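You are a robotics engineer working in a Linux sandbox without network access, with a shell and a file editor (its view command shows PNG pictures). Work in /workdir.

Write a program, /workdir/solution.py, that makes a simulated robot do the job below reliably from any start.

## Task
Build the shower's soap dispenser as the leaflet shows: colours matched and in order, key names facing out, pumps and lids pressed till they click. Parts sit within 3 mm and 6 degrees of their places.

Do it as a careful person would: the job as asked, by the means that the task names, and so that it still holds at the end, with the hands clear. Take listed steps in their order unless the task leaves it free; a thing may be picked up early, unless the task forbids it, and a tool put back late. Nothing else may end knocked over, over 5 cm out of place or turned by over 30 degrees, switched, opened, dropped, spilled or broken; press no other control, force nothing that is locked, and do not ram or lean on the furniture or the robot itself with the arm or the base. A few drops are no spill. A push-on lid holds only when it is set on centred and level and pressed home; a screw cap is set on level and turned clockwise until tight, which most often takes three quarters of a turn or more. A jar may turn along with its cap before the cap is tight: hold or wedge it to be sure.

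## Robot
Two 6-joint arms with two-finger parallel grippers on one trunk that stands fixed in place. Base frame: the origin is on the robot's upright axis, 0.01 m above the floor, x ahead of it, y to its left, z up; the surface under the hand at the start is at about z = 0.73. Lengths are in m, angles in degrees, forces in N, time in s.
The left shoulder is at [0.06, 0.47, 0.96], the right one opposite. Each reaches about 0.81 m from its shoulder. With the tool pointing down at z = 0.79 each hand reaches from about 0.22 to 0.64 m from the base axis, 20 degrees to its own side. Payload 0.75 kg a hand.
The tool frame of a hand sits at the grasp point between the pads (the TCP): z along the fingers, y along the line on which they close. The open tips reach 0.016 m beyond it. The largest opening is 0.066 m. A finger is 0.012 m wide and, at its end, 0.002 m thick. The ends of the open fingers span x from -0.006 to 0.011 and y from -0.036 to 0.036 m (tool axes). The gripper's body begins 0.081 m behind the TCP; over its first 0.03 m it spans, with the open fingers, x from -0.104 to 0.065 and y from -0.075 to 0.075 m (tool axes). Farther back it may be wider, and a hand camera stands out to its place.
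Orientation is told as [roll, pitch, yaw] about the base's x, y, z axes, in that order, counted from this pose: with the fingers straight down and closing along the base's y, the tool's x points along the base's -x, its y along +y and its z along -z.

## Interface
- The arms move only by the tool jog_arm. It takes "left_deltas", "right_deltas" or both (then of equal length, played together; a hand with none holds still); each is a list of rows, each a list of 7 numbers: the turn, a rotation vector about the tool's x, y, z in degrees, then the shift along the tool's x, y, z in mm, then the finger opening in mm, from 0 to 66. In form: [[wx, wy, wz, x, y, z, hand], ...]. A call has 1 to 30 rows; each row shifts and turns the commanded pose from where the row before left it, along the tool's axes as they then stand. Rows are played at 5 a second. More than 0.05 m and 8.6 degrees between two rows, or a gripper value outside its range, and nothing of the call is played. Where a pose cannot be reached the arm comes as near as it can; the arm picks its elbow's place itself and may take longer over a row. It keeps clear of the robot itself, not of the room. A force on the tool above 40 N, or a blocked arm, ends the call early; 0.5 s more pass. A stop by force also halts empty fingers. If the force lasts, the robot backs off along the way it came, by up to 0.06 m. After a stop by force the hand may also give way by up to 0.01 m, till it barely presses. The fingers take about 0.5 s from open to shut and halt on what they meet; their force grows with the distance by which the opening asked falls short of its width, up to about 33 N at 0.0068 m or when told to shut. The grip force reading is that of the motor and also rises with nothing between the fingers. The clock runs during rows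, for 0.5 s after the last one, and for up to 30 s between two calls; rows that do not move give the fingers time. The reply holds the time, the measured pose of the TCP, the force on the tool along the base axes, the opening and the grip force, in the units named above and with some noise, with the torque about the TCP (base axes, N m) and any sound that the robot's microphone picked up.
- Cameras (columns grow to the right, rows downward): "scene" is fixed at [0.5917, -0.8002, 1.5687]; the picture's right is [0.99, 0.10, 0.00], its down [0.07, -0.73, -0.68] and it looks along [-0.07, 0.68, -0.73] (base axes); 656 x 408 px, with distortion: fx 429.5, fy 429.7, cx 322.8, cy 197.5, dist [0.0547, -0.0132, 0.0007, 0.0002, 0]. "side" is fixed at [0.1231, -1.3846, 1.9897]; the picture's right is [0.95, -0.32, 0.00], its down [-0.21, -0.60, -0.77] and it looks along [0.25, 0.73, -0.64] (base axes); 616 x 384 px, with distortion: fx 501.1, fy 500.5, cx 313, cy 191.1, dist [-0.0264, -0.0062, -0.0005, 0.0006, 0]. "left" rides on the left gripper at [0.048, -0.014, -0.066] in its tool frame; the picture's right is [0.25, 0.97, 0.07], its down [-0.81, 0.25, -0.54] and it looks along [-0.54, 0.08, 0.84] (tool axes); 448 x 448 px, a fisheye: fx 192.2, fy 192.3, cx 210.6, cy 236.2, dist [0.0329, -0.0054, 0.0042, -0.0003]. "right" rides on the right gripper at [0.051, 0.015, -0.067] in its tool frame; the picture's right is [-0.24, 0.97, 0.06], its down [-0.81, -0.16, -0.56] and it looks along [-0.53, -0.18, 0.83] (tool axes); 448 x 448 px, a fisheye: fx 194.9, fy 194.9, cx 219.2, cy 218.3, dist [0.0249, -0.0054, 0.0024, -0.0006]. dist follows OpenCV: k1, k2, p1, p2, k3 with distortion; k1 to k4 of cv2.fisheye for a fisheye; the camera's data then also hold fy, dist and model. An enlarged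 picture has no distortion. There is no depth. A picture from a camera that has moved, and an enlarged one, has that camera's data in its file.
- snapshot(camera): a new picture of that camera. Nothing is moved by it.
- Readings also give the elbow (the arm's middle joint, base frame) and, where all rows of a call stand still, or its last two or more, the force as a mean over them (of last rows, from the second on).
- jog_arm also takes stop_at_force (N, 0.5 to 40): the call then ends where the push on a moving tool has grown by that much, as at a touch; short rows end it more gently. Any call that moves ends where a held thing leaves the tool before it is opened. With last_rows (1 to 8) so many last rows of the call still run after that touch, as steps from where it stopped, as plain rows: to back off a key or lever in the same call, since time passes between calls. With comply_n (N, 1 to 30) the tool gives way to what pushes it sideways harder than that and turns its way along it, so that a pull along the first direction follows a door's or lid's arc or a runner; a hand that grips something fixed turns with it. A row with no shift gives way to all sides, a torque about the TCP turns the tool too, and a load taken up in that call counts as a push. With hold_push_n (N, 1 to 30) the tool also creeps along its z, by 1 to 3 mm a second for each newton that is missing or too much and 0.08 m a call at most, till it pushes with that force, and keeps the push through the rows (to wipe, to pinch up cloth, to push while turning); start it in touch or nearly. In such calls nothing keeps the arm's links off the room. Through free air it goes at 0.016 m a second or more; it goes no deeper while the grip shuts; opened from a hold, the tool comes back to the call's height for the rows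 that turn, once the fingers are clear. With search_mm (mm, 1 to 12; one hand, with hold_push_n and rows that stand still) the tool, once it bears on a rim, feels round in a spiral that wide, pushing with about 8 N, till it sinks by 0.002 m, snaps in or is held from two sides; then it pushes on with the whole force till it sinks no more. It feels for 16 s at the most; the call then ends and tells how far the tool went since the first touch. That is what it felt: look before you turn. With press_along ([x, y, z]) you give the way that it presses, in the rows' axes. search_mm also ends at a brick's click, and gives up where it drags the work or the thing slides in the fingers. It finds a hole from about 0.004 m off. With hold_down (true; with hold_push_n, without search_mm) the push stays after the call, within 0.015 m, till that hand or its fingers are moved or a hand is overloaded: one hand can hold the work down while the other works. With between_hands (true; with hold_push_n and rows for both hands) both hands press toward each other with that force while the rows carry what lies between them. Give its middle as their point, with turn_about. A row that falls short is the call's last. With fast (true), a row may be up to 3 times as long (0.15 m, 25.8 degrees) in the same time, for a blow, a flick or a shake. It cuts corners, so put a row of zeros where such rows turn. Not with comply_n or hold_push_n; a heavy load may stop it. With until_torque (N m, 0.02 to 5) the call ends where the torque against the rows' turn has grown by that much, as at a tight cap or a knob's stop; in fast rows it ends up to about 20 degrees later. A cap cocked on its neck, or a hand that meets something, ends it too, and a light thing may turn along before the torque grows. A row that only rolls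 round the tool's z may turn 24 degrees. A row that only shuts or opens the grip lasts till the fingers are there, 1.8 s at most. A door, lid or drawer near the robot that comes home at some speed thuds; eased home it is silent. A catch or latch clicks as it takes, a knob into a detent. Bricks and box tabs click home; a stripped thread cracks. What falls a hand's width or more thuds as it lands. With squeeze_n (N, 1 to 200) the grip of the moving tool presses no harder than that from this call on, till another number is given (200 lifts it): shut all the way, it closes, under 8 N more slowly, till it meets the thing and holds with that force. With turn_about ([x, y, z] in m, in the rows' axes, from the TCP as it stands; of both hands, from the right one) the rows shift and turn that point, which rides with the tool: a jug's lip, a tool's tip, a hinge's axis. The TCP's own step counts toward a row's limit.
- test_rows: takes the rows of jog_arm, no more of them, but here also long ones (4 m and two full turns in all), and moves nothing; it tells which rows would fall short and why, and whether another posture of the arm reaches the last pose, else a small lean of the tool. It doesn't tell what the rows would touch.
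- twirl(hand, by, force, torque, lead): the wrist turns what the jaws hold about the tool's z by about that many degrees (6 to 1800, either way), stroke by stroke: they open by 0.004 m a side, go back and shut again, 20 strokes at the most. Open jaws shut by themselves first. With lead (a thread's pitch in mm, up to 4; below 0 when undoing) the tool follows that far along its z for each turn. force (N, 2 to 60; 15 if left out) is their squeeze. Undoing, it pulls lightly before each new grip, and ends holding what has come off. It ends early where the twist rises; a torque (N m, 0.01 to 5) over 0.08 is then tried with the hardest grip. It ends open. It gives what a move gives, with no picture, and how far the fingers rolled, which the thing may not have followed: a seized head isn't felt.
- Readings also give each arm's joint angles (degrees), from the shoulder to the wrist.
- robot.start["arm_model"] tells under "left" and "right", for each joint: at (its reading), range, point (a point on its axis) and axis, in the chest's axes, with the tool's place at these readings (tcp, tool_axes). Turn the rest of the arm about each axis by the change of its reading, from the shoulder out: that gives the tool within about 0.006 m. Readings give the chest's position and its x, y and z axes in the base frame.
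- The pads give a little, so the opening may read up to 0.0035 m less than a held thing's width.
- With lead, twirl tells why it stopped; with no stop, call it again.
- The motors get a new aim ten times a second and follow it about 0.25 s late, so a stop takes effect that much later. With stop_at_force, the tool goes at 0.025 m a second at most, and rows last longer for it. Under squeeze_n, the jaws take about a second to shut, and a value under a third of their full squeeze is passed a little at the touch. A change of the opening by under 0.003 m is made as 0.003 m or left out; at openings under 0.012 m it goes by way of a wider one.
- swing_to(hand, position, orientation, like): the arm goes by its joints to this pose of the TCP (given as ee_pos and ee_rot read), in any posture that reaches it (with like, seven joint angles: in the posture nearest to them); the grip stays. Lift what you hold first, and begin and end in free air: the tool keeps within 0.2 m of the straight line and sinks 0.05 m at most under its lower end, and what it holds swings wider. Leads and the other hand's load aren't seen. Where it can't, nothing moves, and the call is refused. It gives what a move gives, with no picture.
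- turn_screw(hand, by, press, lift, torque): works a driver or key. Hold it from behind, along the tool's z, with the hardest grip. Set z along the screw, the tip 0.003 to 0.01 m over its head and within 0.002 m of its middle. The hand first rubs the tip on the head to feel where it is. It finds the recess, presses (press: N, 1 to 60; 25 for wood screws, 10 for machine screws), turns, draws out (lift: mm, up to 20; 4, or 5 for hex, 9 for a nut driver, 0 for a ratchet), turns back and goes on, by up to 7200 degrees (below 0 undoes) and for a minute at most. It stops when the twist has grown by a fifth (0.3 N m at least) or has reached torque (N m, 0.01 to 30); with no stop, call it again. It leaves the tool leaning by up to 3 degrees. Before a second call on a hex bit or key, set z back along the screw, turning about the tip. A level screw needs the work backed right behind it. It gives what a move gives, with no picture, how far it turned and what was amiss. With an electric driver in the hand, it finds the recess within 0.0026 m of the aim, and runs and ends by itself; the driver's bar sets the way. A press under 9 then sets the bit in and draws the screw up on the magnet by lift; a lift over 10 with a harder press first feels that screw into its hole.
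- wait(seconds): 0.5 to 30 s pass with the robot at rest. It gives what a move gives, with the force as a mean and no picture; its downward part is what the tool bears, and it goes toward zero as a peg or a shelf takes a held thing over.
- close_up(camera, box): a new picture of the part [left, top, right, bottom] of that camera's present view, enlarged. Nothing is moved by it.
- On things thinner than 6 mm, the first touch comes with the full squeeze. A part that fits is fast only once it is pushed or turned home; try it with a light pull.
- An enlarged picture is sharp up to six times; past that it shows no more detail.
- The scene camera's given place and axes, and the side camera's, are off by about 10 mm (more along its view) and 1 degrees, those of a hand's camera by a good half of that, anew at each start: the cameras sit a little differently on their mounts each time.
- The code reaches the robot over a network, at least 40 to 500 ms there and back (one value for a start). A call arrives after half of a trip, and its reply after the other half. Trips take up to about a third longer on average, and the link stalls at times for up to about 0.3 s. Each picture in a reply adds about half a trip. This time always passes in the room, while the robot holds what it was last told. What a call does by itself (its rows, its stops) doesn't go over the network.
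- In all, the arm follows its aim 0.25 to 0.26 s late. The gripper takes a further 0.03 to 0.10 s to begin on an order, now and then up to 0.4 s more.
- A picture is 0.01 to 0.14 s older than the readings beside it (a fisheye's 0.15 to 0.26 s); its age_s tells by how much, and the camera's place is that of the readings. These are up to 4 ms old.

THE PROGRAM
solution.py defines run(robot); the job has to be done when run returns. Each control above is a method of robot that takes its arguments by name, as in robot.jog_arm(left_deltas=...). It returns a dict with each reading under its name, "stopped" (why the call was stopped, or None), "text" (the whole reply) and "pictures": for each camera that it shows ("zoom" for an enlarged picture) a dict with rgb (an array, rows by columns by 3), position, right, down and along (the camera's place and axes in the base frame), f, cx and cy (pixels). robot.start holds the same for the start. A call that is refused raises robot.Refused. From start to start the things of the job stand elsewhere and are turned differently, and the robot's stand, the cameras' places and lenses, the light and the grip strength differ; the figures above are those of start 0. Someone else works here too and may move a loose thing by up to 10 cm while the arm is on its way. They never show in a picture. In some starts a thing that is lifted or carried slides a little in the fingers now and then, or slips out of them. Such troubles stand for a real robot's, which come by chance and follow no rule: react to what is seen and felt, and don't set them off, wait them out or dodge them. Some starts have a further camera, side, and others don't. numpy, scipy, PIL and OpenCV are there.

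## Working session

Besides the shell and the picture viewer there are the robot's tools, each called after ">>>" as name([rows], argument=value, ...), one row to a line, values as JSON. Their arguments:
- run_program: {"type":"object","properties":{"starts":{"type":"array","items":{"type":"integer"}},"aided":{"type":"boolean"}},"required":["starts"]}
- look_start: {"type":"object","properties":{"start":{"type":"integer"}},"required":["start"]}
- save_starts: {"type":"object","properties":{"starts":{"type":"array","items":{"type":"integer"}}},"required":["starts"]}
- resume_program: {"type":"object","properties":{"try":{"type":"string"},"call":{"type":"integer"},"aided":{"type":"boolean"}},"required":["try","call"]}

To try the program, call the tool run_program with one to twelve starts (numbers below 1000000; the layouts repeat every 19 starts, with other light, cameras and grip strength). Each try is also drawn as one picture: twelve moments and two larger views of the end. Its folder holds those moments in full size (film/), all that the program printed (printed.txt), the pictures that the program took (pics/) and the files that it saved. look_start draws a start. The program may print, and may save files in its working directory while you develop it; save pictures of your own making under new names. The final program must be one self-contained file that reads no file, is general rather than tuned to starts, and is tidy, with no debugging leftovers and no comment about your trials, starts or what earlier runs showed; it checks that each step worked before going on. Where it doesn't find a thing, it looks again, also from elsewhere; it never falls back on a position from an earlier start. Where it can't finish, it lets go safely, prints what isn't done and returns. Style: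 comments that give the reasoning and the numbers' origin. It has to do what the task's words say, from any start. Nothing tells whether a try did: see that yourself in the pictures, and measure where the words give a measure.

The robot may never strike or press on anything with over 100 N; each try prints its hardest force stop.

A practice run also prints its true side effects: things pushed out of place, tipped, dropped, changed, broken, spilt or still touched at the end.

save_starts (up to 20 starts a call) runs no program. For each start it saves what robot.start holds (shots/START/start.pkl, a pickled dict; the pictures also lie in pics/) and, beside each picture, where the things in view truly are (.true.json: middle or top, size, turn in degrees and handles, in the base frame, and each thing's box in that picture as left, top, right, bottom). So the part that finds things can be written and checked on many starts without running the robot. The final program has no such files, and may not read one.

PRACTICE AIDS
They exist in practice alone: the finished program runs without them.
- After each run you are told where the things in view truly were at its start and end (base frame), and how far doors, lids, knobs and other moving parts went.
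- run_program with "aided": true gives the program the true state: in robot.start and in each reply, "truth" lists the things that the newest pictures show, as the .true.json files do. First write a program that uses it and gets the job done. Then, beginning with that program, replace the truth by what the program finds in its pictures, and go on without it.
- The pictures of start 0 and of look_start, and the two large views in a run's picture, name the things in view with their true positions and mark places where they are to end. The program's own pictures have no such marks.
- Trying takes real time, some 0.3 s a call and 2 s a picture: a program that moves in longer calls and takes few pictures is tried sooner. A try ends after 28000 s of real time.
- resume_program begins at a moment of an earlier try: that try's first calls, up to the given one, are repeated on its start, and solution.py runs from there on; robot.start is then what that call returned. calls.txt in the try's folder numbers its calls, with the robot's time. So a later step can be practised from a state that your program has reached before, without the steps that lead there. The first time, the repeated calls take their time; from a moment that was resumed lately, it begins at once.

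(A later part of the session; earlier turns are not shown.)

```bash
cd /workdir && cat src/k_hand.py; cat dev/wrap.py
```

```text
# ---------------------------------------------------------------- picking up and setting down

def relocate(room, part, views):
    """Fit a loose part anew near where it was; returns how well it fits."""
    turns = spin(EZ, np.arange(-2 * part.turnable, 2 * part.turnable + 1) * 6 * DEG)
    poses = shift(part.middle) @ turns @ shift(-part.middle) @ part.pose
    part.believe(sweep(views, part.shape, poses, lattice(12 * MM, MM), MM, room.but(part))[0][1],
                 (0.5, 0.5, 5 * part.turnable), (4, 4, 1.2))
    sightings = room.sightings(views, [part])
    fit(sightings, [part.place], (12, 6, 3, 0))
    show("loose", views, sightings)  #DEV
    return quality(sightings)


def lose(room, part, words):
    """Give up the belief about a part, so that it is searched for."""
    if part.holder:
        release(part.holder)
    room.parts.remove(part)
    room.lost.append(part)
    raise Trouble(f"the {part} {words}")


def contradict(room, views, part, points, least):
    """Whether the views should show so many of a part's edge points, and yet agree with less than that share."""
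    return sum(s.detail.sum() for s in room.sightings(views, [part])) > points and agreement(room, part, views) < least


def check_neighbours(room, arm, place):
    """See that the loose parts round a place have not been moved, since the hand has to pass between them."""
    near = [part for part in room.loose if not part.holder and norm(part.middle - place) < 0.2]
    view = near and room.take(arm.side)
    for part in near:
        if contradict(room, [view], part, 20, 0.35):
            views = close_ups(room, part, 0.015)
            if views and relocate(room, part, views) < 0.45:
                lose(room, part, "is not where it was")


def come_over(room, arm, tool, spare=0.0):
    """Bring the hand high over a pose; returns the posture in which it would hover close above it."""
    hover = arm.solve(lifted(tool, [HOVER])[0])
    room.park(room.other(arm))
    room.travel(arm, room.raised(arm, hover, spare))
    return hover


def come_down(room, arm, tool):
    """Bring the hand to hover over a pose, with a look at the table before it comes down among the parts."""
    hover = come_over(room, arm, tool)
    if arm.tool[2, 3] > tool[2, 3] + HOVER + 8 * MM:
        check_neighbours(room, arm, tool[:3, 3])
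        room.travel(arm, hover)


def close_in(arm, tool):
    """Lower the hand from hovering to a pose, in steps that grow more exact."""
    for pose, within in zip(lifted(tool, [HOVER, 15 * MM, 0]), (2 * MM, 1.5 * MM, MM)):
        arm.reach(pose, within, TIP)


def pick(room, part, move):
    arm = move.arm
    arm.opening = min(move.width + SPARE, WIDEST)
    come_down(room, arm, part.pose @ move.grasp)
    before = part.pose  #DEV
    match = relocate(room, part, [room.take(arm.side, part.hull(0.012))])
    print(part, "found", fmt(difference(before, part.pose)), round(match, 2))  #DEV
    if match < 0.55:
        lose(room, part, "is not where it was")
    tool = part.pose @ move.grasp
    room.failed.append(tool)        # till it has worked
    close_in(arm, tool)
    miss = difference(arm.tool, tool)[3:]
    arm.grip(0)
    print("grip", (miss / MM).round(1), fmt(difference(arm.tool, tool)), round((arm.width - move.width) / MM, 1))  #DEV
    if abs(arm.width + PADS - move.width) > (0.6 * move.width if move.flaw else 3 * MM):
        let_go(arm, move.width)
        raise Trouble(f"the fingers did not shut to the width of the {part}")
    room.failed.pop()
    arm.held, arm.picked_at, part.holder, part.flaw, part.seated = part, tool, arm, move.flaw, False
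    # Shutting, the fingers centre the part between them.
    part.believe_held(shift(miss * [1, 0, 1]) @ inverse(move.grasp))
    arm.lift()
    if move.flaw:
        find_in_hand(room, part, [room.take(arm.side, part.hull(0.015))] + close_ups(room, part, 0.02, 1, arm.side))
    else:
        check_hold(room, part)


def best_fit(room, part, views, poses, offsets, step, degrees=6, axes=np.eye(3)):
    """Try a part where it is thought to be and in these poses, shifted, and let it turn by about so many degrees.

    Returns the best match and its pose.
    """
    found, fitted = sweep(views, part.shape, poses, offsets, step, room.but(part)), []
    for pose in [part.pose] + [pose for _, pose in found[:6]]:
        copy = Thing(part.shape, pose)
        copy.believe(pose, degrees, 3, about=frame(axes, copy.middle))
        sightings = [Sighting(view, copy, room.but(part)) for view in views]
        fit(sightings, [copy.place], (12, 6, 3, 0))
        fitted.append((quality(sightings), copy.pose))
    print("best fit", part, np.round([entry[0] for entry in fitted], 2), fmt(difference(part.pose, max(fitted, key=lambda entry: entry[0])[1])))  #DEV
    show("best", views, [Sighting(view, Thing(part.shape, max(fitted, key=lambda entry: entry[0])[1]), room.but(part)) for view in views])  #DEV
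    return max(fitted, key=lambda entry: entry[0])


def find_in_hand(room, part, views):
    """Search for how a part sits between the fingers, where it may have slid, swung or been twisted straight."""
    tool, degrees = part.holder.tool, 12 if part.flaw else (1.6 * part.wobble, 12, 1.6 * part.wobble)
    turns = [turn(vector * DEG) for vector in room.random.normal(0, degrees, (200, 3))]
    poses = tool @ np.array([frame(matrix, TIP / 2) for matrix in turns]) @ shift(-TIP / 2) @ inverse(tool) @ part.pose
    poses = rise(room.random.uniform(-1, 0.5, 200).clip(None, 0) * part.slide) @ poses
    offsets = lattice(0.012, 1.5 * MM, tool[:3, 0], tool[:3, 2])
    match, pose = best_fit(room, part, views, poses, offsets, 1.5 * MM, np.minimum(degrees, 6), tool[:3, :3])
    if match > 0.45:
        part.believe_held(inverse(tool) @ pose)
    return match


def check_hold(room, part):
    """See that a part sits between the fingers as it did, or else find how it sits now."""
    views = [room.take(part.holder.side, np.vstack([part.hull(0.012), part.hull(0.0) - part.slide * EZ]))]
    print("hold", part, round(agreement(room, part, views), 2))  #DEV
    if agreement(room, part, views) < 0.72:
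        find_in_hand(room, part, views)


def release(arm):
    """Think of the held part as standing where it is now."""
    part, pose = arm.held, arm.held.pose
    part.holder = arm.held = None
    part.believe(pose)


def let_go(arm, width):
    """Open the fingers from round a width and lift the hand clear."""
    arm.grip(arm.opening)       # a tense arm would flick the part as the fingers part
    if arm.held:
        release(arm)
    arm.grip(width + SPARE)
    arm.lift()


def stance_for(room, part, goal):
    """The best tool pose that brings the held part to a pose."""
    costs, tools = Planner(room, part).stances(part.holder, goal)
    if costs[-1] == HOPELESS:
        raise Trouble(f"the {part} has shifted in the fingers, so that its place is out of reach")
    return tools[-1]


def carry_over(room, part, goal):
    """Bring the held part to above a pose; returns that pose, turned as the part will be set down."""
    arm = part.holder
    come_over(room, arm, stance_for(room, part, goal), part.slide)
    check_hold(room, part)
    tool = stance_for(room, part, goal)
    come_down(room, arm, tool)
    return tool @ arm.load[1]


def lower(arm, tool, end, newtons):
    """Lower the hand to a height over a pose, in steps so short that it pushes with about that force at most.

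    Returns the height at which it came to rest.
    """
    give = (jacobian(arm.joints)[5] ** 2 / STIFFNESS).sum()     # m per N
    step = max(newtons * give, 2.5 * MM)                        # shorter steps get lost in the joints' friction
    while True:
        before = (arm.tool - tool)[2, 3]
        arm.line(rise(max(before - step, end)) @ tool, 2 * MM, free=False)
        now = (arm.tool - tool)[2, 3]
        print("  lower", fmt(difference(tool @ (arm.load or [0, np.eye(4)])[1], arm.tool @ (arm.load or [0, np.eye(4)])[1])), arm.force)  #DEV
        if now < end + MM or before - now < 0.3 * step:
            return now


def set_down(room, part, goal):
    arm, goal = part.holder, carry_over(room, part, goal)
    tool = goal @ inverse(arm.load[1])
    arm.reach(rise(5 * MM) @ tool, 2 * MM)
    lower(arm, tool, -6 * MM, 4)
    let_go(arm, arm.width + PADS)
    if relocate(room, part, [room.take(arm.side, part.hull(0.012))]) < 0.55:
        lose(room, part, "did not stay where it was set down")


# ---------------------------------------------------------------- seating a part

def covered(room, part, seat):
    """The seated parts that this one will cover: a tank its valve, a lid its strainer."""
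    return [other for other in room.parts
            if other.seated and other.kind.on == part.kind.on != "base" and norm((other.pose - seat)[:2, 3]) < 0.01]


def watch(room, part, seat):
    """Bring the free hand's camera to where it sees the part enter its seat, from another side than the other's."""
    arm = part.holder
    with supposing(part, rise(part.kind.entry * MM) @ seat):
        points = np.vstack([part.hull(0.0)[::30]] + [other.hull(0.004)[::11] for other in covered(room, part, seat)])
    joints = arm.solve(rise(part.kind.entry * MM) @ seat @ inverse(arm.load[1]))
    own = unit((arm.tool_at(joints) @ arm.mount.pose)[:3, 3] - seat[:3, 3])

    def merit(rays):
        """Low views show heights best; a key shows its name, and the bar its length, to the front."""
        return norm(np.cross(rays, own)) * (norm(rays[:, :2]) if part.kind.round else 0.3 - rays @ room.base.pose[:3, 1])

    room.look_from_best(room.other(arm), points, (0.2, 0.38), merit, arm.balls(joints, arm.width))


def catch_drift(room, arm, view, things):
    """At full stretch an arm may be farther off than a fit catches; search across its view for where things show."""
    offsets = lattice(0.02, MM, *view.pose[:3, :2].T)
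    scores = sum((sighting.sweep(offsets, MM) for sighting in room.sightings([view], things)), np.zeros(len(offsets)))
    if scores.max() > 1.2 * scores[norm(offsets) < 2.5 * MM].max() + 5:
        print("caught drift", arm.side, (offsets[scores.argmax()] / MM).round(1), scores.max(), scores[norm(offsets) < 2.5 * MM].max())  #DEV
        arm.drift.prior = arm.drift.pose = arm.drift.pose @ shift(-offsets[scores.argmax()] @ arm.tool[:3, :3])


def look(room, arms, part, seat):
    """Fit a part near its seat, and the arms' drift, to new pictures that show it with the dispenser."""
    points = np.vstack([part.hull(0.012), Thing(part.shape, seat).hull(0.025)])
    built, views = [room.base] + [other for other in room.parts if other.seated and other is not part], []
    for arm in arms:
        arm.forget_drift(arm.drift.pose)
        views.append(room.take(arm.side, points))
        catch_drift(room, arm, views[-1], built)
    sightings, around = room.sightings(views, [part]), room.sightings(views, built)
    fit(sightings + around, unknowns(sightings + around), (10, 5, 2.5, 0))
    print("look", fmt(difference(aligned(part, seat), part.pose)), "moved", fmt(part.place.offset), [round(float(quality([s])), 2) for s in sightings], round(quality(around), 2))  #DEV
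    show("look", views, sightings + around)  #DEV
    return views, quality(sightings)


def aligned(part, seat):
    """The seat, turned about its upright to the nearest pose that is as good for this part."""
    now, step = inverse(seat) @ part.pose, part.kind.repeats * DEG
    yaw = np.arctan2(now[1, 0] - now[0, 1], now[0, 0] + now[1, 1])
    return seat @ spin(EZ, yaw if part.kind.round else round(yaw / step) * step)


def mouth(room, part, seat):
    """The seat, shifted to the mouth of the tank that takes the part, since a tank has some play."""
    for tank in room.parts:
        if tank.seated and tank.kind.name == part.kind.on == "tank" and norm((tank.pose - seat)[:2, 3]) < 0.01:
            top = carry(tank.pose, tank.shape.bounds[1] * EZ)
            seat = shift((top - seat[:3, 3]) * [1, 1, 0]) @ seat
    return aligned(part, seat)


def insert(room, part, seat):
    """Steer the held part into its seat by sight; where it lands on the rim, lift it and try again."""
    arm, kind = part.holder, part.kind

    def steer(over, beneath=()):
        views, match = look(room, room.arms.values(), part, seat)
        if match < 0.7 and find_in_hand(room, part, views) < 0.5:
            raise Trouble(f"the {part} does not show clearly between the fingers")
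        for other in beneath:
            print("covered", other, round(sum(s.detail.sum() for s in room.sightings(views, [other]))), round(agreement(room, other, views), 2))  #DEV
            if contradict(room, views, other, 40, 0.43):
                lose(room, other, "no longer sits in its seat")
        arm.reach(rise(over * MM) @ mouth(room, part, seat) @ inverse(arm.load[1]), 1.5 * MM, arm.load[1][:3, 3])

    steer(kind.clear + 4, covered(room, part, seat))
    for attempt in range(15):
        if attempt % 3 == 0:
            steer(kind.clear + 4 if attempt == 0 else kind.entry + 3)
        tool = mouth(room, part, seat) @ inverse(arm.load[1])
        # Sight is true to about a millimetre, so later attempts scatter by that much.
        aimed = shift(room.random.normal(0, min(attempt / 6, 1) * MM, 3) * [1, 1, 0]) @ tool
        arm.reach(rise((kind.entry + 1.5) * MM) @ aimed, 0.5 * MM, arm.load[1][:3, 3])
        print("  over", fmt(difference(tool @ arm.load[1], part.pose)))  #DEV
        if lower(arm, aimed, (kind.entry - 6) * MM, 4 + attempt / 3) < (kind.entry - 4) * MM:
            if lower(arm, tool, -2 * MM, 9) < 3.5 * MM:
                return
        arm.line(rise((kind.entry + 3) * MM) @ tool, 3 * MM, free=False)
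    raise Trouble(f"the {part} does not go into its seat")


def press(arm, tool, point):
    """From a pose, push a point of the tool straight down, ever harder; returns whether something clicked."""
    with contextlib.suppress(Trouble):      # a stop by force ends the push, too
        touch = lower(arm, tool, -0.01, 4)
        # Push fits take up to about 25 N. The joints are springs, so an aim beyond the touch sets the force.
        for newtons in range(10, 36, 3):
            moved = carry(arm.tool, point) - carry(tool, point)
            if "snap" in arm.heard or arm.force[2] > 32 or moved[2] < touch - 5 * MM:
                break
            # Where the point creeps to one side, the aim goes to the other.
            aim = arm.aim_for(arm.solve(shift(moved * [-1, -1, 1]) @ tool))
            aim -= newtons * jacobian(arm.joints, point)[5] / STIFFNESS
            arm.command([(arm.aim + aim) / 2, aim, aim, aim])
            print("  press", newtons, arm.force, ((carry(arm.tool, point) - carry(tool, point)) / MM).round(1), arm.heard, "held" if arm.held else "tips")  #DEV
        arm.command(np.linspace(arm.aim, arm.aim_for(arm.joints), 5)[1:])
    return "snap" in arm.heard


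def press_with_tips(room, part):
    """Press a part that stands in its seat with the fingertips; returns whether it clicked."""
    planner, choices = Planner(room, part, holds=[part.kind.press]), []
    for arm in room.arms.values():
        costs, tools = planner.stances(arm, part.pose)
        # Upright fingers push straightest; chance gives a second go another posture.
        costs += 10 * (1 + tools[:, 2, 2]) + room.random.uniform(0, 1, len(costs))
        choices.append((costs.min(), arm, tools[costs.argmin()]))
    cost, arm, tool = min(choices, key=lambda choice: choice[0])
    if cost > HOPELESS:
        raise Trouble(f"no hand can reach the {part} to press it")
    # Leaning fingertips touch with their lower corners, which belong over the part's middle or it tips.
    corner = TIP - np.clip(10 * tool[2, 0], -1, 1) * 4 * MM * EX
    tool = tool @ shift(TIP - corner)
    arm.opening, arm.heard = planner.widths[0] + SPARE, ""
    come_down(room, arm, tool)
    look(room, [arm], part, part.pose)
    close_in(arm, tool)
    arm.grip(planner.widths[0] - 4 * MM)
    clicked = press(arm, tool, corner)
    let_go(arm, planner.widths[0])
    return clicked


def search_seat(room, part, views):
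    """Search for a part round the seat that it is thought to be in; returns how well it fits where it is found."""
    turns = [frame(turn(vector * DEG), part.middle) for vector in room.random.normal(0, 12, (150, 3))]
    poses = rise(room.random.uniform(0, part.kind.clear + 8, 150) * MM) @ turns @ shift(-part.middle) @ part.pose
    match, pose = best_fit(room, part, views, poses, lattice(0.015, 2.5 * MM), 2.5 * MM)
    part.believe(pose)
    return match


def check_seat(room, part, seat, highest):
    """See that a part sits in its seat, at most so high above it, and a key with its name to the front."""
    part.believe(mouth(room, part, seat), (1.5, 1.5, 1.5 * part.turnable), 1.5)
    views, match = look(room, room.arms.values(), part, seat)
    part.believe(part.pose)
    if match < 0.7 and search_seat(room, part, views) < 0.55:
        lose(room, part, "does not show in its seat")
    if part.kind.name == "key" and name_side(room, part, views) < -0.25:
        part.believe(part.pose @ spin(EZ, np.pi))
    error = difference(aligned(part, seat), part.pose)
    print("sits", part, fmt(error))  #DEV
    if norm(error[:3]) > 5 * DEG or norm(error[3:5]) > 2.7 * MM or error[5] > highest:
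        raise Trouble(f"the {part} sits {norm(error[3:]) / MM:.1f} mm and {norm(error[:3]) / DEG:.0f} degrees off")


def seat_part(room, part, seat):
    """Put the held part into its seat, press it home if it has to click, and check it."""
    arm = part.holder
    watch(room, part, carry_over(room, part, seat))
    arm.heard = ""
    insert(room, part, seat)
    home = not part.kind.press or press(arm, mouth(room, part, seat) @ inverse(arm.load[1]), arm.load[1][:3, 3])
    let_go(arm, arm.width + PADS)
    # Before its click a part stands over a millimetre higher.
    check_seat(room, part, seat, (2 if home else 3.5) * MM)
    # The grip slides at about 20 N, which a tight fit outlasts.
    if not (home or press_with_tips(room, part)):
        check_seat(room, part, seat, 0.4 * MM)
    if part.kind.press:
        part.believe(mouth(room, part, seat))
    if part.kind.name == "tank":    # it may yet lean within its play
        part.believe(part.pose, (0.5, 0.5, 0), (0.5, 0.5, 0))
    part.seated = True


# ---- dev wrapper
import pickle as _pk, time as _tm, traceback as _tb, io as _io, zlib as _zl
np.set_printoptions(suppress=True, linewidth=200, legacy='1.25')
class _Rec:
    def __init__(s, robot):
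        s._r = robot; s.start = robot.start; s.Refused = robot.Refused; s._f = open('log.pkl', 'wb'); s._put('start', {}, robot.start); s.n = 0; s.wall = 0; s.truth = robot.start.get('truth'); s.clock = 0
    def _put(s, name, kw, r):
        if isinstance(r, dict):
            r = dict(r); r['pictures'] = {c: dict(p, rgb=cv2.imencode('.png', np.ascontiguousarray(p['rgb']), [cv2.IMWRITE_PNG_COMPRESSION, 1])[1]) for c, p in r.get('pictures', {}).items()}
        _pk.dump((name, kw, r), s._f); s._f.flush()
    def __getattr__(s, name):
        def call(**kw):
            t = _tm.time(); s.n += 1
            try: r = getattr(s._r, name)(**kw)
            except s.Refused as e:
                s._put(name, kw, str(e)); print('REFUSED', name, e); raise
            s.wall += _tm.time() - t; s._put(name, kw, r); s.truth = r.get('truth') or s.truth; s.clock = r.get('clock', s.clock)
            return r
        return call
def keep(obj, robot, tag=''):
    class P(_pk.Pickler):
        def persistent_id(s, o):
            if o is robot: return 'robot'
            if isinstance(o, Kind): return 'kind ' + o.name
            if isinstance(o, type) and globals().get(o.__name__) is o and o.__module__ == Kind.__module__: return 'class ' + o.__name__
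    f = _io.BytesIO(); P(f).dump((obj, robot.start, robot.n)); open('state_%d%s.z' % (robot.n, tag), 'wb').write(_zl.compress(f.getvalue(), 1))
def restore(path, robot):
    class U(_pk.Unpickler):
        def persistent_load(s, k):
            if k == 'robot': return robot
            a, b = k.split()
            return next(x for x in KINDS if x.name == b) if a == 'kind' else globals()[b]
    obj, robot.start, robot.n = U(_io.BytesIO(_zl.decompress(open(path, 'rb').read()))).load()
    return obj
def show(name,views,ss):
    ims=[]
    for v in views:
        im=v.rgb.copy()
        for s in ss:
            if s.view is v:
                s.search(4); e,w=s.misfit(0)
                for p,k in zip(s.pixels,w): cv2.circle(im,tuple(int(x) for x in np.round(p*16)),16,(0,255,0) if k>.2 else (255,0,0),-1,cv2.LINE_AA,4)
        ims.append(cv2.resize(im,(int(im.shape[1]*448/im.shape[0]),448)))
    cv2.imwrite('d%04d_%s.jpg'%(_rec.n,name),np.hstack(ims)[...,::-1])
def fmt(d): return (d[:6]/np.repeat([DEG,MM],3)).round(1)
_run = run
def run(robot):
    global _rec
    _rec = r = _Rec(robot); t = _tm.time()
    try: _run(r)
    finally:
        import resource
        print('calls', r.n, 'wall %.0f in calls %.0f cpu %.0f clock %.0f MB %d' % (_tm.time() - t, r.wall, _tm.process_time(), r.clock, resource.getrusage(0).ru_maxrss / 1000))
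import builtins as _b
_out = open('out.txt', 'w')
def print(*a, **k):
    _b.print(_rec.n, *a, **k, file=_out, flush=True)
    if a and str(a[0]).startswith(('calls', 'Not done', 'Done', '!')): _b.print(*a, **k)
```

>>> run_program(starts=[167,168,169,170,172,173,174,176,177,178,180])

```text
start 167: the program ran to its end; ended at 2211 s after 1176 calls; force stops 0; side effects: none; picture: runs/047_start167/film.png
truly, at the start (base frame, m): check valve middle [0.274, -0.142, 0.762], turned -172.0 degrees; green push key middle [0.606, 0.531, 0.769], turned -71.0 degrees; green soap tank middle [0.583, 0.655, 0.795], turned 113.0 degrees; filling strainer middle [0.628, 0.151, 0.768], turned -109.0 degrees; check valve middle [0.649, 0.387, 0.762], turned -89.0 degrees; orange push key middle [0.462, -0.019, 0.769], turned -126.0 degrees; orange soap tank middle [0.624, 0.282, 0.795], turned -33.0 degrees; filling strainer middle [0.37, -0.006, 0.768], turned 177.0 degrees; check valve middle [0.57, 0.237, 0.762], turned 156.0 degrees; purple push key middle [0.557, -0.103, 0.769], turned 70.0 degrees; purple soap tank middle [0.392, 0.71, 0.795], turned 161.0 degrees; filling strainer middle [0.44, 0.558, 0.768], turned 31.0 degrees; lock bar middle [0.321, 0.265, 0.756], turned 88.0 degrees; soap pump middle [0.308, 0.073, 0.769], turned -125.0 degrees; green tank lid middle [0.621, 0.055, 0.764], turned -69.0 degrees; soap pump middle [0.531, -0.163, 0.769], turned 172.0 degrees
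truly, at the end (base frame, m): green push key middle [0.439, 0.291, 0.808], turned -95.0 degrees; green soap tank middle [0.478, 0.288, 0.865], turned 28.0 degrees; filling strainer middle [0.472, 0.214, 0.907], turned -109.0 degrees; orange push key middle [0.433, 0.216, 0.808], turned -95.0 degrees; orange soap tank middle [0.471, 0.213, 0.865], turned -78.0 degrees; filling strainer middle [0.466, 0.137, 0.907], turned -167.0 degrees; check valve middle [0.472, 0.213, 0.834], turned 91.0 degrees; purple push key middle [0.426, 0.14, 0.808], turned -94.0 degrees; purple soap tank middle [0.465, 0.137, 0.865], turned 56.0 degrees; filling strainer middle [0.478, 0.288, 0.907], turned -44.0 degrees; lock bar middle [0.471, 0.212, 0.936], turned 85.0 degrees; soap pump middle [0.478, 0.288, 0.807], turned -145.0 degrees; green tank lid middle [0.478, 0.288, 0.914], turned -117.0 degrees; soap pump middle [0.471, 0.212, 0.807], turned 147.0 degrees; orange tank lid middle [0.471, 0.213, 0.914], turned -89.0 degrees; soap pump middle [0.465, 0.137, 0.807], turned 174.0 degrees
! Setback: the green lid is not where it was 765
Done: the dispenser is built.
calls 1176 wall 2066 in calls 1550 cpu 200 clock 2211 MB 281

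start 168: the program ran to its end; ended at 2246 s after 1195 calls; force stops 0; side effects: none; picture: runs/047_start168/film.png
truly, at the start (base frame, m): check valve middle [0.38, -0.435, 0.756], turned 80.0 degrees; green push key middle [0.664, 0.226, 0.763], turned -16.0 degrees; green soap tank middle [0.713, 0.117, 0.789], turned 150.0 degrees; filling strainer middle [0.622, -0.05, 0.762], turned 22.0 degrees; check valve middle [0.317, -0.16, 0.756], turned -111.0 degrees; orange push key middle [0.635, 0.331, 0.763], turned 123.0 degrees; orange soap tank middle [0.489, 0.285, 0.789], turned -21.0 degrees; filling strainer middle [0.48, 0.602, 0.762], turned -173.0 degrees; check valve middle [0.517, -0.318, 0.756], turned -157.0 degrees; purple push key middle [0.61, 0.142, 0.763], turned -164.0 degrees; purple soap tank middle [0.764, 0.276, 0.789], turned -121.0 degrees; filling strainer middle [0.549, -0.135, 0.762], turned 4.0 degrees; lock bar middle [0.353, 0.18, 0.75], turned 67.0 degrees; soap pump middle [0.552, 0.061, 0.763], turned -98.0 degrees; green tank lid middle [0.467, -0.273, 0.758], turned -73.0 degrees; soap pump middle [0.375, -0.283, 0.763], turned 95.0 degrees
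truly, at the end (base frame, m): check valve middle [0.46, -0.014, 0.83], turned -115.0 degrees; green push key middle [0.457, 0.146, 0.804], turned -104.0 degrees; green soap tank middle [0.496, 0.137, 0.862], turned -134.0 degrees; filling strainer middle [0.477, 0.061, 0.905], turned 41.0 degrees; orange push key middle [0.439, 0.07, 0.804], turned -103.0 degrees; orange soap tank middle [0.477, 0.061, 0.862], turned -64.0 degrees; filling strainer middle [0.497, 0.137, 0.905], turned 82.0 degrees; check valve middle [0.478, 0.061, 0.83], turned -75.0 degrees; purple push key middle [0.421, -0.006, 0.804], turned -104.0 degrees; purple soap tank middle [0.46, -0.014, 0.862], turned 176.0 degrees; filling strainer middle [0.46, -0.014, 0.905], turned 41.0 degrees; lock bar middle [0.478, 0.061, 0.936], turned -103.0 degrees; soap pump middle [0.46, -0.015, 0.802], turned 158.0 degrees; green tank lid middle [0.496, 0.137, 0.913], turned -56.0 degrees; soap pump middle [0.496, 0.137, 0.802], turned -143.0 degrees; orange tank lid middle [0.477, 0.061, 0.913], turned -176.0 degrees
Done: the dispenser is built.
calls 1195 wall 2133 in calls 1592 cpu 199 clock 2246 MB 281

start 169: the program ran to its end; ended at 2871 s after 1309 calls; force stops 0; side effects: none; picture: runs/047_start169/film.png
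truly, at the start (base frame, m): check valve middle [0.362, -0.072, 0.758], turned -77.0 degrees; green push key middle [0.536, 0.225, 0.764], turned -176.0 degrees; green soap tank middle [0.46, 0.453, 0.79], turned -8.0 degrees; filling strainer middle [0.669, 0.365, 0.763], turned 92.0 degrees; check valve middle [0.253, -0.324, 0.758], turned -20.0 degrees; orange push key middle [0.385, -0.244, 0.764], turned 10.0 degrees; orange soap tank middle [0.313, 0.437, 0.79], turned 21.0 degrees; filling strainer middle [0.413, -0.088, 0.763], turned 60.0 degrees; check valve middle [0.493, 0.308, 0.758], turned -23.0 degrees; purple push key middle [0.347, -0.165, 0.764], turned -84.0 degrees; purple soap tank middle [0.622, 0.497, 0.79], turned -60.0 degrees; filling strainer middle [0.591, 0.352, 0.763], turned -89.0 degrees; lock bar middle [0.287, 0.04, 0.752], turned -93.0 degrees; soap pump middle [0.423, 0.607, 0.764], turned 28.0 degrees; green tank lid middle [0.462, -0.142, 0.76], turned -174.0 degrees; soap pump middle [0.513, 0.079, 0.764], turned -84.0 degrees
truly, at the end (base frame, m): check valve middle [0.45, 0.088, 0.828], turned -71.0 degrees; green push key middle [0.416, 0.163, 0.803], turned -93.0 degrees; green soap tank middle [0.454, 0.161, 0.858], turned -62.0 degrees; filling strainer middle [0.45, 0.087, 0.9], turned 57.0 degrees; check valve middle [0.446, 0.013, 0.828], turned 81.0 degrees; orange push key middle [0.412, 0.09, 0.803], turned -93.0 degrees; orange soap tank middle [0.45, 0.087, 0.858], turned -24.0 degrees; filling strainer middle [0.446, 0.013, 0.9], turned 127.0 degrees; check valve middle [0.454, 0.162, 0.828], turned -57.0 degrees; purple push key middle [0.408, 0.016, 0.803], turned -93.0 degrees; purple soap tank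 middle [0.446, 0.013, 0.858], turned -114.0 degrees; filling strainer middle [0.454, 0.161, 0.9], turned -142.0 degrees; lock bar middle [0.45, 0.088, 0.929], turned -93.0 degrees; soap pump middle [0.45, 0.087, 0.801], turned -172.0 degrees; green tank lid middle [0.454, 0.161, 0.907], turned -153.0 degrees; soap pump middle [0.454, 0.161, 0.801], turned -50.0 degrees
! Setback: the grey pump did not stay where it was set down 193
! Setback: the right arm cannot go straight on from here 1121
Done: the dispenser is built.
calls 1309 wall 2489 in calls 1966 cpu 195 clock 2871 MB 278

start 170: the program ran to its end; ended at 2799 s after 1230 calls; force stops 0; side effects: none; picture: runs/047_start170/film.png
truly, at the start (base frame, m): check valve middle [0.42, -0.1, 0.758], turned -172.0 degrees; green push key middle [0.572, -0.332, 0.765], turned -66.0 degrees; green soap tank middle [0.662, 0.445, 0.791], turned 17.0 degrees; filling strainer middle [0.342, -0.065, 0.764], turned 58.0 degrees; check valve middle [0.533, 0.326, 0.758], turned -27.0 degrees; orange push key middle [0.488, 0.479, 0.765], turned 72.0 degrees; orange soap tank middle [0.531, 0.591, 0.791], turned 148.0 degrees; filling strainer middle [0.764, 0.418, 0.764], turned 101.0 degrees; check valve middle [0.368, -0.151, 0.758], turned 98.0 degrees; purple push key middle [0.602, 0.124, 0.765], turned -32.0 degrees; purple soap tank middle [0.592, 0.199, 0.791], turned 15.0 degrees; filling strainer middle [0.615, -0.095, 0.764], turned -79.0 degrees; lock bar middle [0.332, 0.268, 0.752], turned -92.0 degrees; soap pump middle [0.478, -0.053, 0.765], turned 138.0 degrees; green tank lid middle [0.432, 0.33, 0.76], turned -177.0 degrees; soap pump middle [0.612, 0.024, 0.765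], turned -75.0 degrees
truly, at the end (base frame, m): check valve middle [0.484, 0.15, 0.83], turned -128.0 degrees; green push key middle [0.453, 0.23, 0.804], turned -96.0 degrees; green soap tank middle [0.492, 0.226, 0.861], turned -49.0 degrees; filling strainer middle [0.491, 0.226, 0.903], turned 42.0 degrees; check valve middle [0.491, 0.226, 0.83], turned -84.0 degrees; orange push key middle [0.445, 0.155, 0.804], turned -96.0 degrees; orange soap tank middle [0.484, 0.15, 0.861], turned 81.0 degrees; filling strainer middle [0.483, 0.15, 0.903], turned 84.0 degrees; check valve middle [0.476, 0.075, 0.83], turned 81.0 degrees; purple push key middle [0.437, 0.079, 0.804], turned -96.0 degrees; purple soap tank middle [0.475, 0.076, 0.861], turned -51.0 degrees; filling strainer middle [0.476, 0.076, 0.903], turned -45.0 degrees; lock bar middle [0.483, 0.151, 0.933], turned -96.0 degrees; soap pump middle [0.476, 0.075, 0.802], turned -16.0 degrees; green tank lid middle [0.492, 0.226, 0.911], turned 57.0 degrees; soap pump middle [0.491, 0.226, 0.802], turned 179.0 degrees
Done: the dispenser is built.
calls 1230 wall 2388 in calls 1910 cpu 178 clock 2799 MB 273

start 172: the program ran to its end; ended at 2569 s after 1107 calls; force stops 0; side effects: none; picture: runs/047_start172/film.png
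truly, at the start (base frame, m): check valve middle [0.327, -0.052, 0.758], turned -176.0 degrees; green push key middle [0.329, 0.534, 0.764], turned -4.0 degrees; green soap tank middle [0.356, 0.692, 0.79], turned 151.0 degrees; filling strainer middle [0.442, 0.15, 0.764], turned 60.0 degrees; check valve middle [0.43, 0.069, 0.758], turned -33.0 degrees; orange push key middle [0.303, 0.1, 0.764], turned -124.0 degrees; orange soap tank middle [0.623, 0.353, 0.79], turned 110.0 degrees; filling strainer middle [0.564, 0.305, 0.764], turned -165.0 degrees; check valve middle [0.525, 0.268, 0.758], turned -115.0 degrees; purple push key middle [0.559, 0.445, 0.764], turned 165.0 degrees; purple soap tank middle [0.271, 0.575, 0.79], turned 39.0 degrees; filling strainer middle [0.368, 0.142, 0.764], turned -42.0 degrees; lock bar middle [0.302, 0.304, 0.752], turned 109.0 degrees; soap pump middle [0.532, 0.027, 0.764], turned 25.0 degrees; green tank lid middle [0.584, 0.677, 0.76], turned 122.0 degrees; soap pump middle [0.285, 0.667, 0.764], turned -7.0 degrees
truly, at the end (base frame, m): green push key middle [0.389, 0.419, 0.803], turned -81.0 degrees; green soap tank middle [0.427, 0.425, 0.859], turned 69.0 degrees; filling strainer middle [0.437, 0.351, 0.9], turned 89.0 degrees; check valve middle [0.438, 0.351, 0.828], turned -6.0 degrees; orange push key middle [0.4, 0.345, 0.803], turned -81.0 degrees; orange soap tank middle [0.437, 0.351, 0.859], turned 68.0 degrees; filling strainer middle [0.428, 0.425, 0.9], turned 164.0 degrees; check valve middle [0.427, 0.425, 0.828], turned -176.0 degrees; purple push key middle [0.412, 0.272, 0.803], turned -82.0 degrees; purple soap tank middle [0.449, 0.278, 0.859], turned -52.0 degrees; filling strainer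 middle [0.449, 0.278, 0.9], turned -43.0 degrees; lock bar middle [0.437, 0.351, 0.929], turned 99.0 degrees; soap pump middle [0.426, 0.425, 0.801], turned -142.0 degrees; green tank lid middle [0.427, 0.425, 0.907], turned 60.0 degrees; soap pump middle [0.438, 0.351, 0.801], turned -143.0 degrees; orange tank lid middle [0.437, 0.351, 0.907], turned 116.0 degrees
Done: the dispenser is built.
calls 1107 wall 2217 in calls 1717 cpu 180 clock 2569 MB 285

start 173: the program ran to its end; ended at 2492 s after 1340 calls; force stops 0; side effects: none; picture: runs/047_start173/film.png
truly, at the start (base frame, m): check valve middle [0.299, -0.26, 0.753], turned -173.0 degrees; green push key middle [0.428, -0.353, 0.76], turned 79.0 degrees; green soap tank middle [0.36, 0.263, 0.787], turned -119.0 degrees; filling strainer middle [0.536, 0.025, 0.759], turned 42.0 degrees; check valve middle [0.415, -0.19, 0.753], turned 46.0 degrees; orange push key middle [0.574, -0.068, 0.76], turned 147.0 degrees; orange soap tank middle [0.405, 0.414, 0.787], turned 65.0 degrees; filling strainer middle [0.533, -0.165, 0.759], turned -23.0 degrees; check valve middle [0.643, -0.382, 0.753], turned -80.0 degrees; purple push key middle [0.55, -0.345, 0.76], turned -49.0 degrees; purple soap tank middle [0.432, 0.313, 0.787], turned 174.0 degrees; filling strainer middle [0.588, 0.276, 0.759], turned -76.0 degrees; lock bar middle [0.355, 0.002, 0.747], turned -83.0 degrees; soap pump middle [0.509, 0.256, 0.76], turned 6.0 degrees; green tank lid middle [0.329, -0.379, 0.755], turned 88.0 degrees; soap pump middle [0.437, -0.246, 0.76], turned -89.0 degrees
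truly, at the end (base frame, m): green push key middle [0.397, 0.132, 0.801], turned -86.0 degrees; green soap tank middle [0.437, 0.135, 0.859], turned -156.0 degrees; filling strainer middle [0.444, 0.057, 0.903], turned 16.0 degrees; check valve middle [0.437, 0.135, 0.827], turned -16.0 degrees; orange push key middle [0.403, 0.054, 0.801], turned -86.0 degrees; orange soap tank middle [0.444, 0.057, 0.859], turned 19.0 degrees; filling strainer middle [0.449, -0.021, 0.903], turned 31.0 degrees; check valve middle [0.443, 0.057, 0.827], turned -36.0 degrees; purple push key middle [0.409, -0.024, 0.801], turned -86.0 degrees; purple soap tank middle [0.449, -0.021, 0.859], turned 177.0 degrees; filling strainer middle [0.437, 0.135, 0.903], turned -122.0 degrees; lock bar middle [0.443, 0.057, 0.933], turned -86.0 degrees; soap pump middle [0.437, 0.134, 0.799], turned -139.0 degrees; green tank lid middle [0.437, 0.135, 0.91], turned -177.0 degrees; soap pump middle [0.443, 0.057, 0.799], turned -156.0 degrees; orange tank lid middle [0.444, 0.057, 0.91], turned -124.0 degrees
Done: the dispenser is built.
calls 1340 wall 2261 in calls 1729 cpu 207 clock 2492 MB 276

start 174: the program ran to its end; ended at 5330 s after 2112 calls; force stops 0; side effects: none; picture: runs/047_start174/film.png
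truly, at the start (base frame, m): check valve middle [0.427, 0.162, 0.761], turned 174.0 degrees; green push key middle [0.502, -0.007, 0.767], turned 20.0 degrees; green soap tank middle [0.505, 0.336, 0.794], turned -20.0 degrees; filling strainer middle [0.583, 0.388, 0.767], turned -90.0 degrees; check valve middle [0.398, -0.21, 0.761], turned 9.0 degrees; orange push key middle [0.237, 0.758, 0.767], turned 39.0 degrees; orange soap tank middle [0.405, 0.821, 0.794], turned 177.0 degrees; filling strainer middle [0.355, 0.481, 0.767], turned 40.0 degrees; check valve middle [0.562, 0.118, 0.761], turned 109.0 degrees; purple push key middle [0.589, -0.107, 0.767], turned 74.0 degrees; purple soap tank middle [0.559, 0.627, 0.794], turned 126.0 degrees; filling strainer middle [0.378, 0.581, 0.767], turned 162.0 degrees; lock bar middle [0.292, 0.243, 0.755], turned 115.0 degrees; soap pump middle [0.58, -0.172, 0.767], turned 139.0 degrees; green tank lid middle [0.562, 0.037, 0.763], turned 96.0 degrees; soap pump middle [0.447, 0.563, 0.767], turned -72.0 degrees
truly, at the end (base frame, m): check valve middle [0.427, 0.162, 0.761], turned 174.0 degrees; green push key middle [0.502, -0.007, 0.767], turned 20.0 degrees; green soap tank middle [0.502, 0.346, 0.794], turned -1.0 degrees; filling strainer middle [0.583, 0.388, 0.767], turned -90.0 degrees; check valve middle [0.398, -0.21, 0.761], turned 9.0 degrees; orange push key middle [0.237, 0.758, 0.767], turned 39.0 degrees; orange soap tank middle [0.405, 0.821, 0.794], turned 177.0 degrees; filling strainer middle [0.355, 0.481, 0.767], turned 40.0 degrees; check valve middle [0.562, 0.118, 0.761], turned 109.0 degrees; purple push key middle [0.589, -0.107, 0.767], turned 74.0 degrees; purple soap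 tank middle [0.559, 0.627, 0.794], turned 126.0 degrees; filling strainer middle [0.378, 0.581, 0.767], turned 162.0 degrees; lock bar middle [0.292, 0.243, 0.755], turned 115.0 degrees; soap pump middle [0.435, 0.322, 0.806], turned -157.0 degrees; green tank lid middle [0.562, 0.037, 0.763], turned 96.0 degrees; orange tank lid middle [0.644, 0.163, 0.763], turned -45.0 degrees
! Setback: the left arm was stopped: stopped in row 18 (left hand): the held thing left the tool; the commanded pose is now the measured one 253
! Setback: the grey pump has slipped out of the fingers 254
! Setback: no further pump is to be seen 753
! Setback: no further pump is to be seen 945
! Setback: no further pump is to be seen 1135
! Setback: no further pump is to be seen 1334
! Setback: no further pump is to be seen 1532
! Setback: no further pump is to be seen 1710
! Setback: no further pump is to be seen 1908
! Setback: no further pump is to be seen 2109
Not done, since no further pump is to be seen. Steps left: pump, valve, key, tank, strainer, lid, bar.
calls 2112 wall 3770 in calls 2915 cpu 517 clock 5330 MB 289

start 176: the program ran to its end; ended at 2242 s after 1168 calls; force stops 0; side effects: none; picture: runs/047_start176/film.png
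truly, at the start (base frame, m): check valve middle [0.653, -0.195, 0.746], turned 71.0 degrees; green push key middle [0.639, 0.208, 0.753], turned -112.0 degrees; green soap tank middle [0.557, 0.016, 0.779], turned -36.0 degrees; filling strainer middle [0.446, 0.178, 0.752], turned -45.0 degrees; check valve middle [0.358, -0.35, 0.746], turned 84.0 degrees; orange push key middle [0.605, -0.476, 0.753], turned 63.0 degrees; orange soap tank middle [0.339, 0.161, 0.779], turned 83.0 degrees; filling strainer middle [0.61, -0.049, 0.752], turned -67.0 degrees; check valve middle [0.516, 0.139, 0.746], turned -59.0 degrees; purple push key middle [0.492, -0.533, 0.753], turned 121.0 degrees; purple soap tank middle [0.497, 0.388, 0.779], turned -78.0 degrees; filling strainer middle [0.614, -0.142, 0.752], turned 172.0 degrees; lock bar middle [0.33, -0.012, 0.741], turned -115.0 degrees; soap pump middle [0.287, 0.293, 0.753], turned -121.0 degrees; green tank lid middle [0.412, -0.49, 0.748], turned 169.0 degrees; soap pump middle [0.435, -0.43, 0.753], turned 170.0 degrees
truly, at the end (base frame, m): check valve middle [0.463, 0.009, 0.819], turned 95.0 degrees; green push key middle [0.423, 0.005, 0.793], turned -85.0 degrees; green soap tank middle [0.462, 0.009, 0.85], turned -10.0 degrees; filling strainer middle [0.462, 0.009, 0.892], turned -119.0 degrees; check valve middle [0.478, -0.142, 0.819], turned 125.0 degrees; orange push key middle [0.431, -0.071, 0.793], turned -84.0 degrees; orange soap tank middle [0.469, -0.067, 0.85], turned 19.0 degrees; filling strainer middle [0.478, -0.142, 0.892], turned 173.0 degrees; purple push key middle [0.439, -0.146, 0.793], turned -85.0 degrees; purple soap tank middle [0.477, -0.142, 0.85], turned 147.0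 degrees; filling strainer middle [0.469, -0.067, 0.892], turned 168.0 degrees; lock bar middle [0.47, -0.067, 0.922], turned -84.0 degrees; soap pump middle [0.462, 0.009, 0.791], turned -163.0 degrees; green tank lid middle [0.462, 0.009, 0.9], turned 153.0 degrees; soap pump middle [0.477, -0.142, 0.791], turned 166.0 degrees; orange tank lid middle [0.469, -0.067, 0.9], turned -161.0 degrees
Done: the dispenser is built.
calls 1168 wall 2083 in calls 1574 cpu 192 clock 2242 MB 276

start 177: the program ran to its end; ended at 2333 s after 1220 calls; force stops 0; side effects: none; picture: runs/047_start177/film.png
truly, at the start (base frame, m): check valve middle [0.323, 0.225, 0.751], turned -108.0 degrees; green push key middle [0.501, -0.363, 0.758], turned 142.0 degrees; green soap tank middle [0.554, 0.189, 0.783], turned 91.0 degrees; filling strainer middle [0.418, 0.105, 0.757], turned 115.0 degrees; check valve middle [0.394, -0.315, 0.751], turned -33.0 degrees; orange push key middle [0.319, -0.483, 0.758], turned 176.0 degrees; orange soap tank middle [0.629, 0.053, 0.783], turned 179.0 degrees; filling strainer middle [0.518, -0.539, 0.757], turned 131.0 degrees; check valve middle [0.404, 0.334, 0.751], turned 42.0 degrees; purple push key middle [0.557, -0.437, 0.758], turned -110.0 degrees; purple soap tank middle [0.627, -0.076, 0.783], turned 171.0 degrees; filling strainer middle [0.556, 0.371, 0.757], turned -85.0 degrees; lock bar middle [0.37, -0.102, 0.746], turned 90.0 degrees; soap pump middle [0.584, -0.326, 0.758], turned -79.0 degrees; green tank lid middle [0.476, -0.228, 0.753], turned 54.0 degrees; soap pump middle [0.487, -0.484, 0.758], turned -8.0 degrees
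truly, at the end (base frame, m): green push key middle [0.471, 0.027, 0.797], turned -90.0 degrees; green soap tank middle [0.509, 0.026, 0.852], turned 62.0 degrees; filling strainer middle [0.509, -0.048, 0.894], turned 39.0 degrees; orange push key middle [0.472, -0.048, 0.797], turned -90.0 degrees; orange soap tank middle [0.509, -0.048, 0.852], turned 168.0 degrees; filling strainer middle [0.51, -0.123, 0.894], turned -149.0 degrees; purple push key middle [0.472, -0.122, 0.797], turned -89.0 degrees; purple soap tank middle [0.51, -0.122, 0.852], turned 169.0 degrees; filling strainer middle [0.509, 0.027, 0.894], turned 156.0 degrees; lock bar middle [0.51, -0.048, 0.923], turned 90.0 degrees; soap pump middle [0.509, -0.048, 0.795], turned 179.0 degrees; green tank lid middle [0.509, 0.026, 0.901], turned 14.0 degrees; soap pump middle [0.51, -0.122, 0.795], turned 150.0 degrees; orange tank lid middle [0.509, -0.048, 0.901], turned -162.0 degrees; soap pump middle [0.509, 0.027, 0.795], turned -113.0 degrees; purple tank lid middle [0.51, -0.122, 0.901], turned 6.0 degrees
! Setback: the fingers did not shut to the width of the grey strainer 864
! Setback: the grey strainer is not where it was 869
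Done: the dispenser is built.
calls 1220 wall 2135 in calls 1610 cpu 190 clock 2333 MB 280

start 178: the program ran to its end; ended at 2220 s after 1231 calls; force stops 0; side effects: none; picture: runs/047_start178/film.png
truly, at the start (base frame, m): check valve middle [0.345, 0.15, 0.758], turned 109.0 degrees; green push key middle [0.371, 0.034, 0.765], turned -70.0 degrees; green soap tank middle [0.535, 0.282, 0.79], turned -22.0 degrees; filling strainer middle [0.579, -0.152, 0.764], turned -21.0 degrees; check valve middle [0.302, -0.247, 0.758], turned -33.0 degrees; orange push key middle [0.631, 0.268, 0.765], turned -3.0 degrees; orange soap tank middle [0.536, 0.589, 0.79], turned -3.0 degrees; filling strainer middle [0.446, 0.475, 0.764], turned 149.0 degrees; check valve middle [0.345, 0.447, 0.758], turned 18.0 degrees; purple push key middle [0.515, -0.127, 0.765], turned -84.0 degrees; purple soap tank middle [0.715, 0.567, 0.79], turned -11.0 degrees; filling strainer middle [0.418, 0.073, 0.764], turned -65.0 degrees; lock bar middle [0.289, 0.216, 0.753], turned 82.0 degrees; soap pump middle [0.717, 0.411, 0.765], turned 135.0 degrees; green tank lid middle [0.325, -0.165, 0.76], turned -108.0 degrees; soap pump middle [0.532, 0.393, 0.765], turned -65.0 degrees
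truly, at the end (base frame, m): check valve middle [0.45, 0.23, 0.829], turned 126.0 degrees; green push key middle [0.417, 0.307, 0.804], turned -93.0 degrees; green soap tank middle [0.455, 0.304, 0.86], turned -64.0 degrees; filling strainer middle [0.451, 0.231, 0.901], turned 35.0 degrees; check valve middle [0.446, 0.155, 0.829], turned 31.0 degrees; orange push key middle [0.412, 0.232, 0.804], turned -93.0 degrees; orange soap tank middle [0.45, 0.23, 0.86], turned -76.0 degrees; filling strainer middle [0.446, 0.154, 0.901], turned 86.0 degrees; check valve middle [0.455, 0.305, 0.829], turned -36.0 degrees; purple push key middle [0.408, 0.157, 0.804], turned -93.0 degrees; purple soap tank middle [0.446, 0.155, 0.86], turned -75.0 degrees; filling strainer middle [0.454, 0.305, 0.901], turned -4.0 degrees; lock bar middle [0.45, 0.23, 0.931], turned 87.0 degrees; soap pump middle [0.45, 0.23, 0.802], turned -172.0 degrees; green tank lid middle [0.455, 0.304, 0.909], turned -101.0 degrees; soap pump middle [0.455, 0.304, 0.802], turned -153.0 degrees
! Setback: the fingers did not shut to the width of the blue valve 393
! Setback: the blue valve is not where it was 398
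Done: the dispenser is built.
calls 1231 wall 2102 in calls 1567 cpu 199 clock 2220 MB 285

start 180: the program ran to its end; ended at 4434 s after 2102 calls; force stops 0; side effects: none; picture: runs/047_start180/film.png
truly, at the start (base frame, m): check valve middle [0.555, -0.181, 0.75], turned -29.0 degrees; green push key middle [0.449, 0.326, 0.757], turned 133.0 degrees; green soap tank middle [0.651, 0.248, 0.784], turned 129.0 degrees; filling strainer middle [0.55, -0.459, 0.756], turned 35.0 degrees; check valve middle [0.472, 0.392, 0.75], turned 41.0 degrees; orange push key middle [0.485, -0.246, 0.757], turned 137.0 degrees; orange soap tank middle [0.592, -0.042, 0.784], turned -45.0 degrees; filling strainer middle [0.621, -0.303, 0.756], turned 1.0 degrees; check valve middle [0.413, -0.292, 0.75], turned -4.0 degrees; purple push key middle [0.529, -0.31, 0.757], turned -20.0 degrees; purple soap tank middle [0.685, 0.364, 0.784], turned 95.0 degrees; filling strainer middle [0.54, 0.468, 0.756], turned 60.0 degrees; lock bar middle [0.384, -0.081, 0.745], turned -112.0 degrees; soap pump middle [0.609, 0.031, 0.757], turned 121.0 degrees; green tank lid middle [0.494, 0.209, 0.752], turned 55.0 degrees; soap pump middle [0.476, -0.43, 0.757], turned 145.0 degrees
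truly, at the end (base frame, m): check valve middle [0.555, -0.181, 0.75], turned -29.0 degrees; green push key middle [0.449, 0.326, 0.757], turned 133.0 degrees; green soap tank middle [0.651, 0.248, 0.784], turned 129.0 degrees; filling strainer middle [0.55, -0.459, 0.756], turned 35.0 degrees; check valve middle [0.472, 0.392, 0.75], turned 41.0 degrees; orange push key middle [0.485, -0.246, 0.757], turned 137.0 degrees; orange soap tank middle [0.592, -0.042, 0.784], turned -45.0 degrees; filling strainer middle [0.621, -0.303, 0.756], turned 1.0 degrees; check valve middle [0.413, -0.292, 0.75], turned -4.0 degrees; purple push key middle [0.529, -0.31, 0.757], turned -20.0 degrees; purple soap tank middle [0.685, 0.364, 0.784], turned 95.0 degrees; filling strainer middle [0.54, 0.468, 0.756], turned 60.0 degrees; lock bar middle [0.384, -0.081, 0.745], turned -112.0 degrees; soap pump middle [0.455, 0.202, 0.757], turned -8.0 degrees; green tank lid middle [0.501, 0.219, 0.752], turned 48.0 degrees; soap pump middle [0.522, 0.054, 0.796], turned -148.0 degrees
! Setback: the grey pump is not where it was 326
! Setback: no further pump is to be seen 514
! Setback: no further pump is to be seen 708
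! Setback: no further pump is to be seen 913
! Setback: no further pump is to be seen 1122
! Setback: no further pump is to be seen 1312
! Setback: no further pump is to be seen 1520
! Setback: no further pump is to be seen 1696
! Setback: no further pump is to be seen 1910
! Setback: no further pump is to be seen 2099
Not done, since no further pump is to be seen. Steps left: pump, valve, key, tank, strainer, lid, bar.
calls 2102 wall 3291 in calls 2505 cpu 459 clock 4434 MB 277
```

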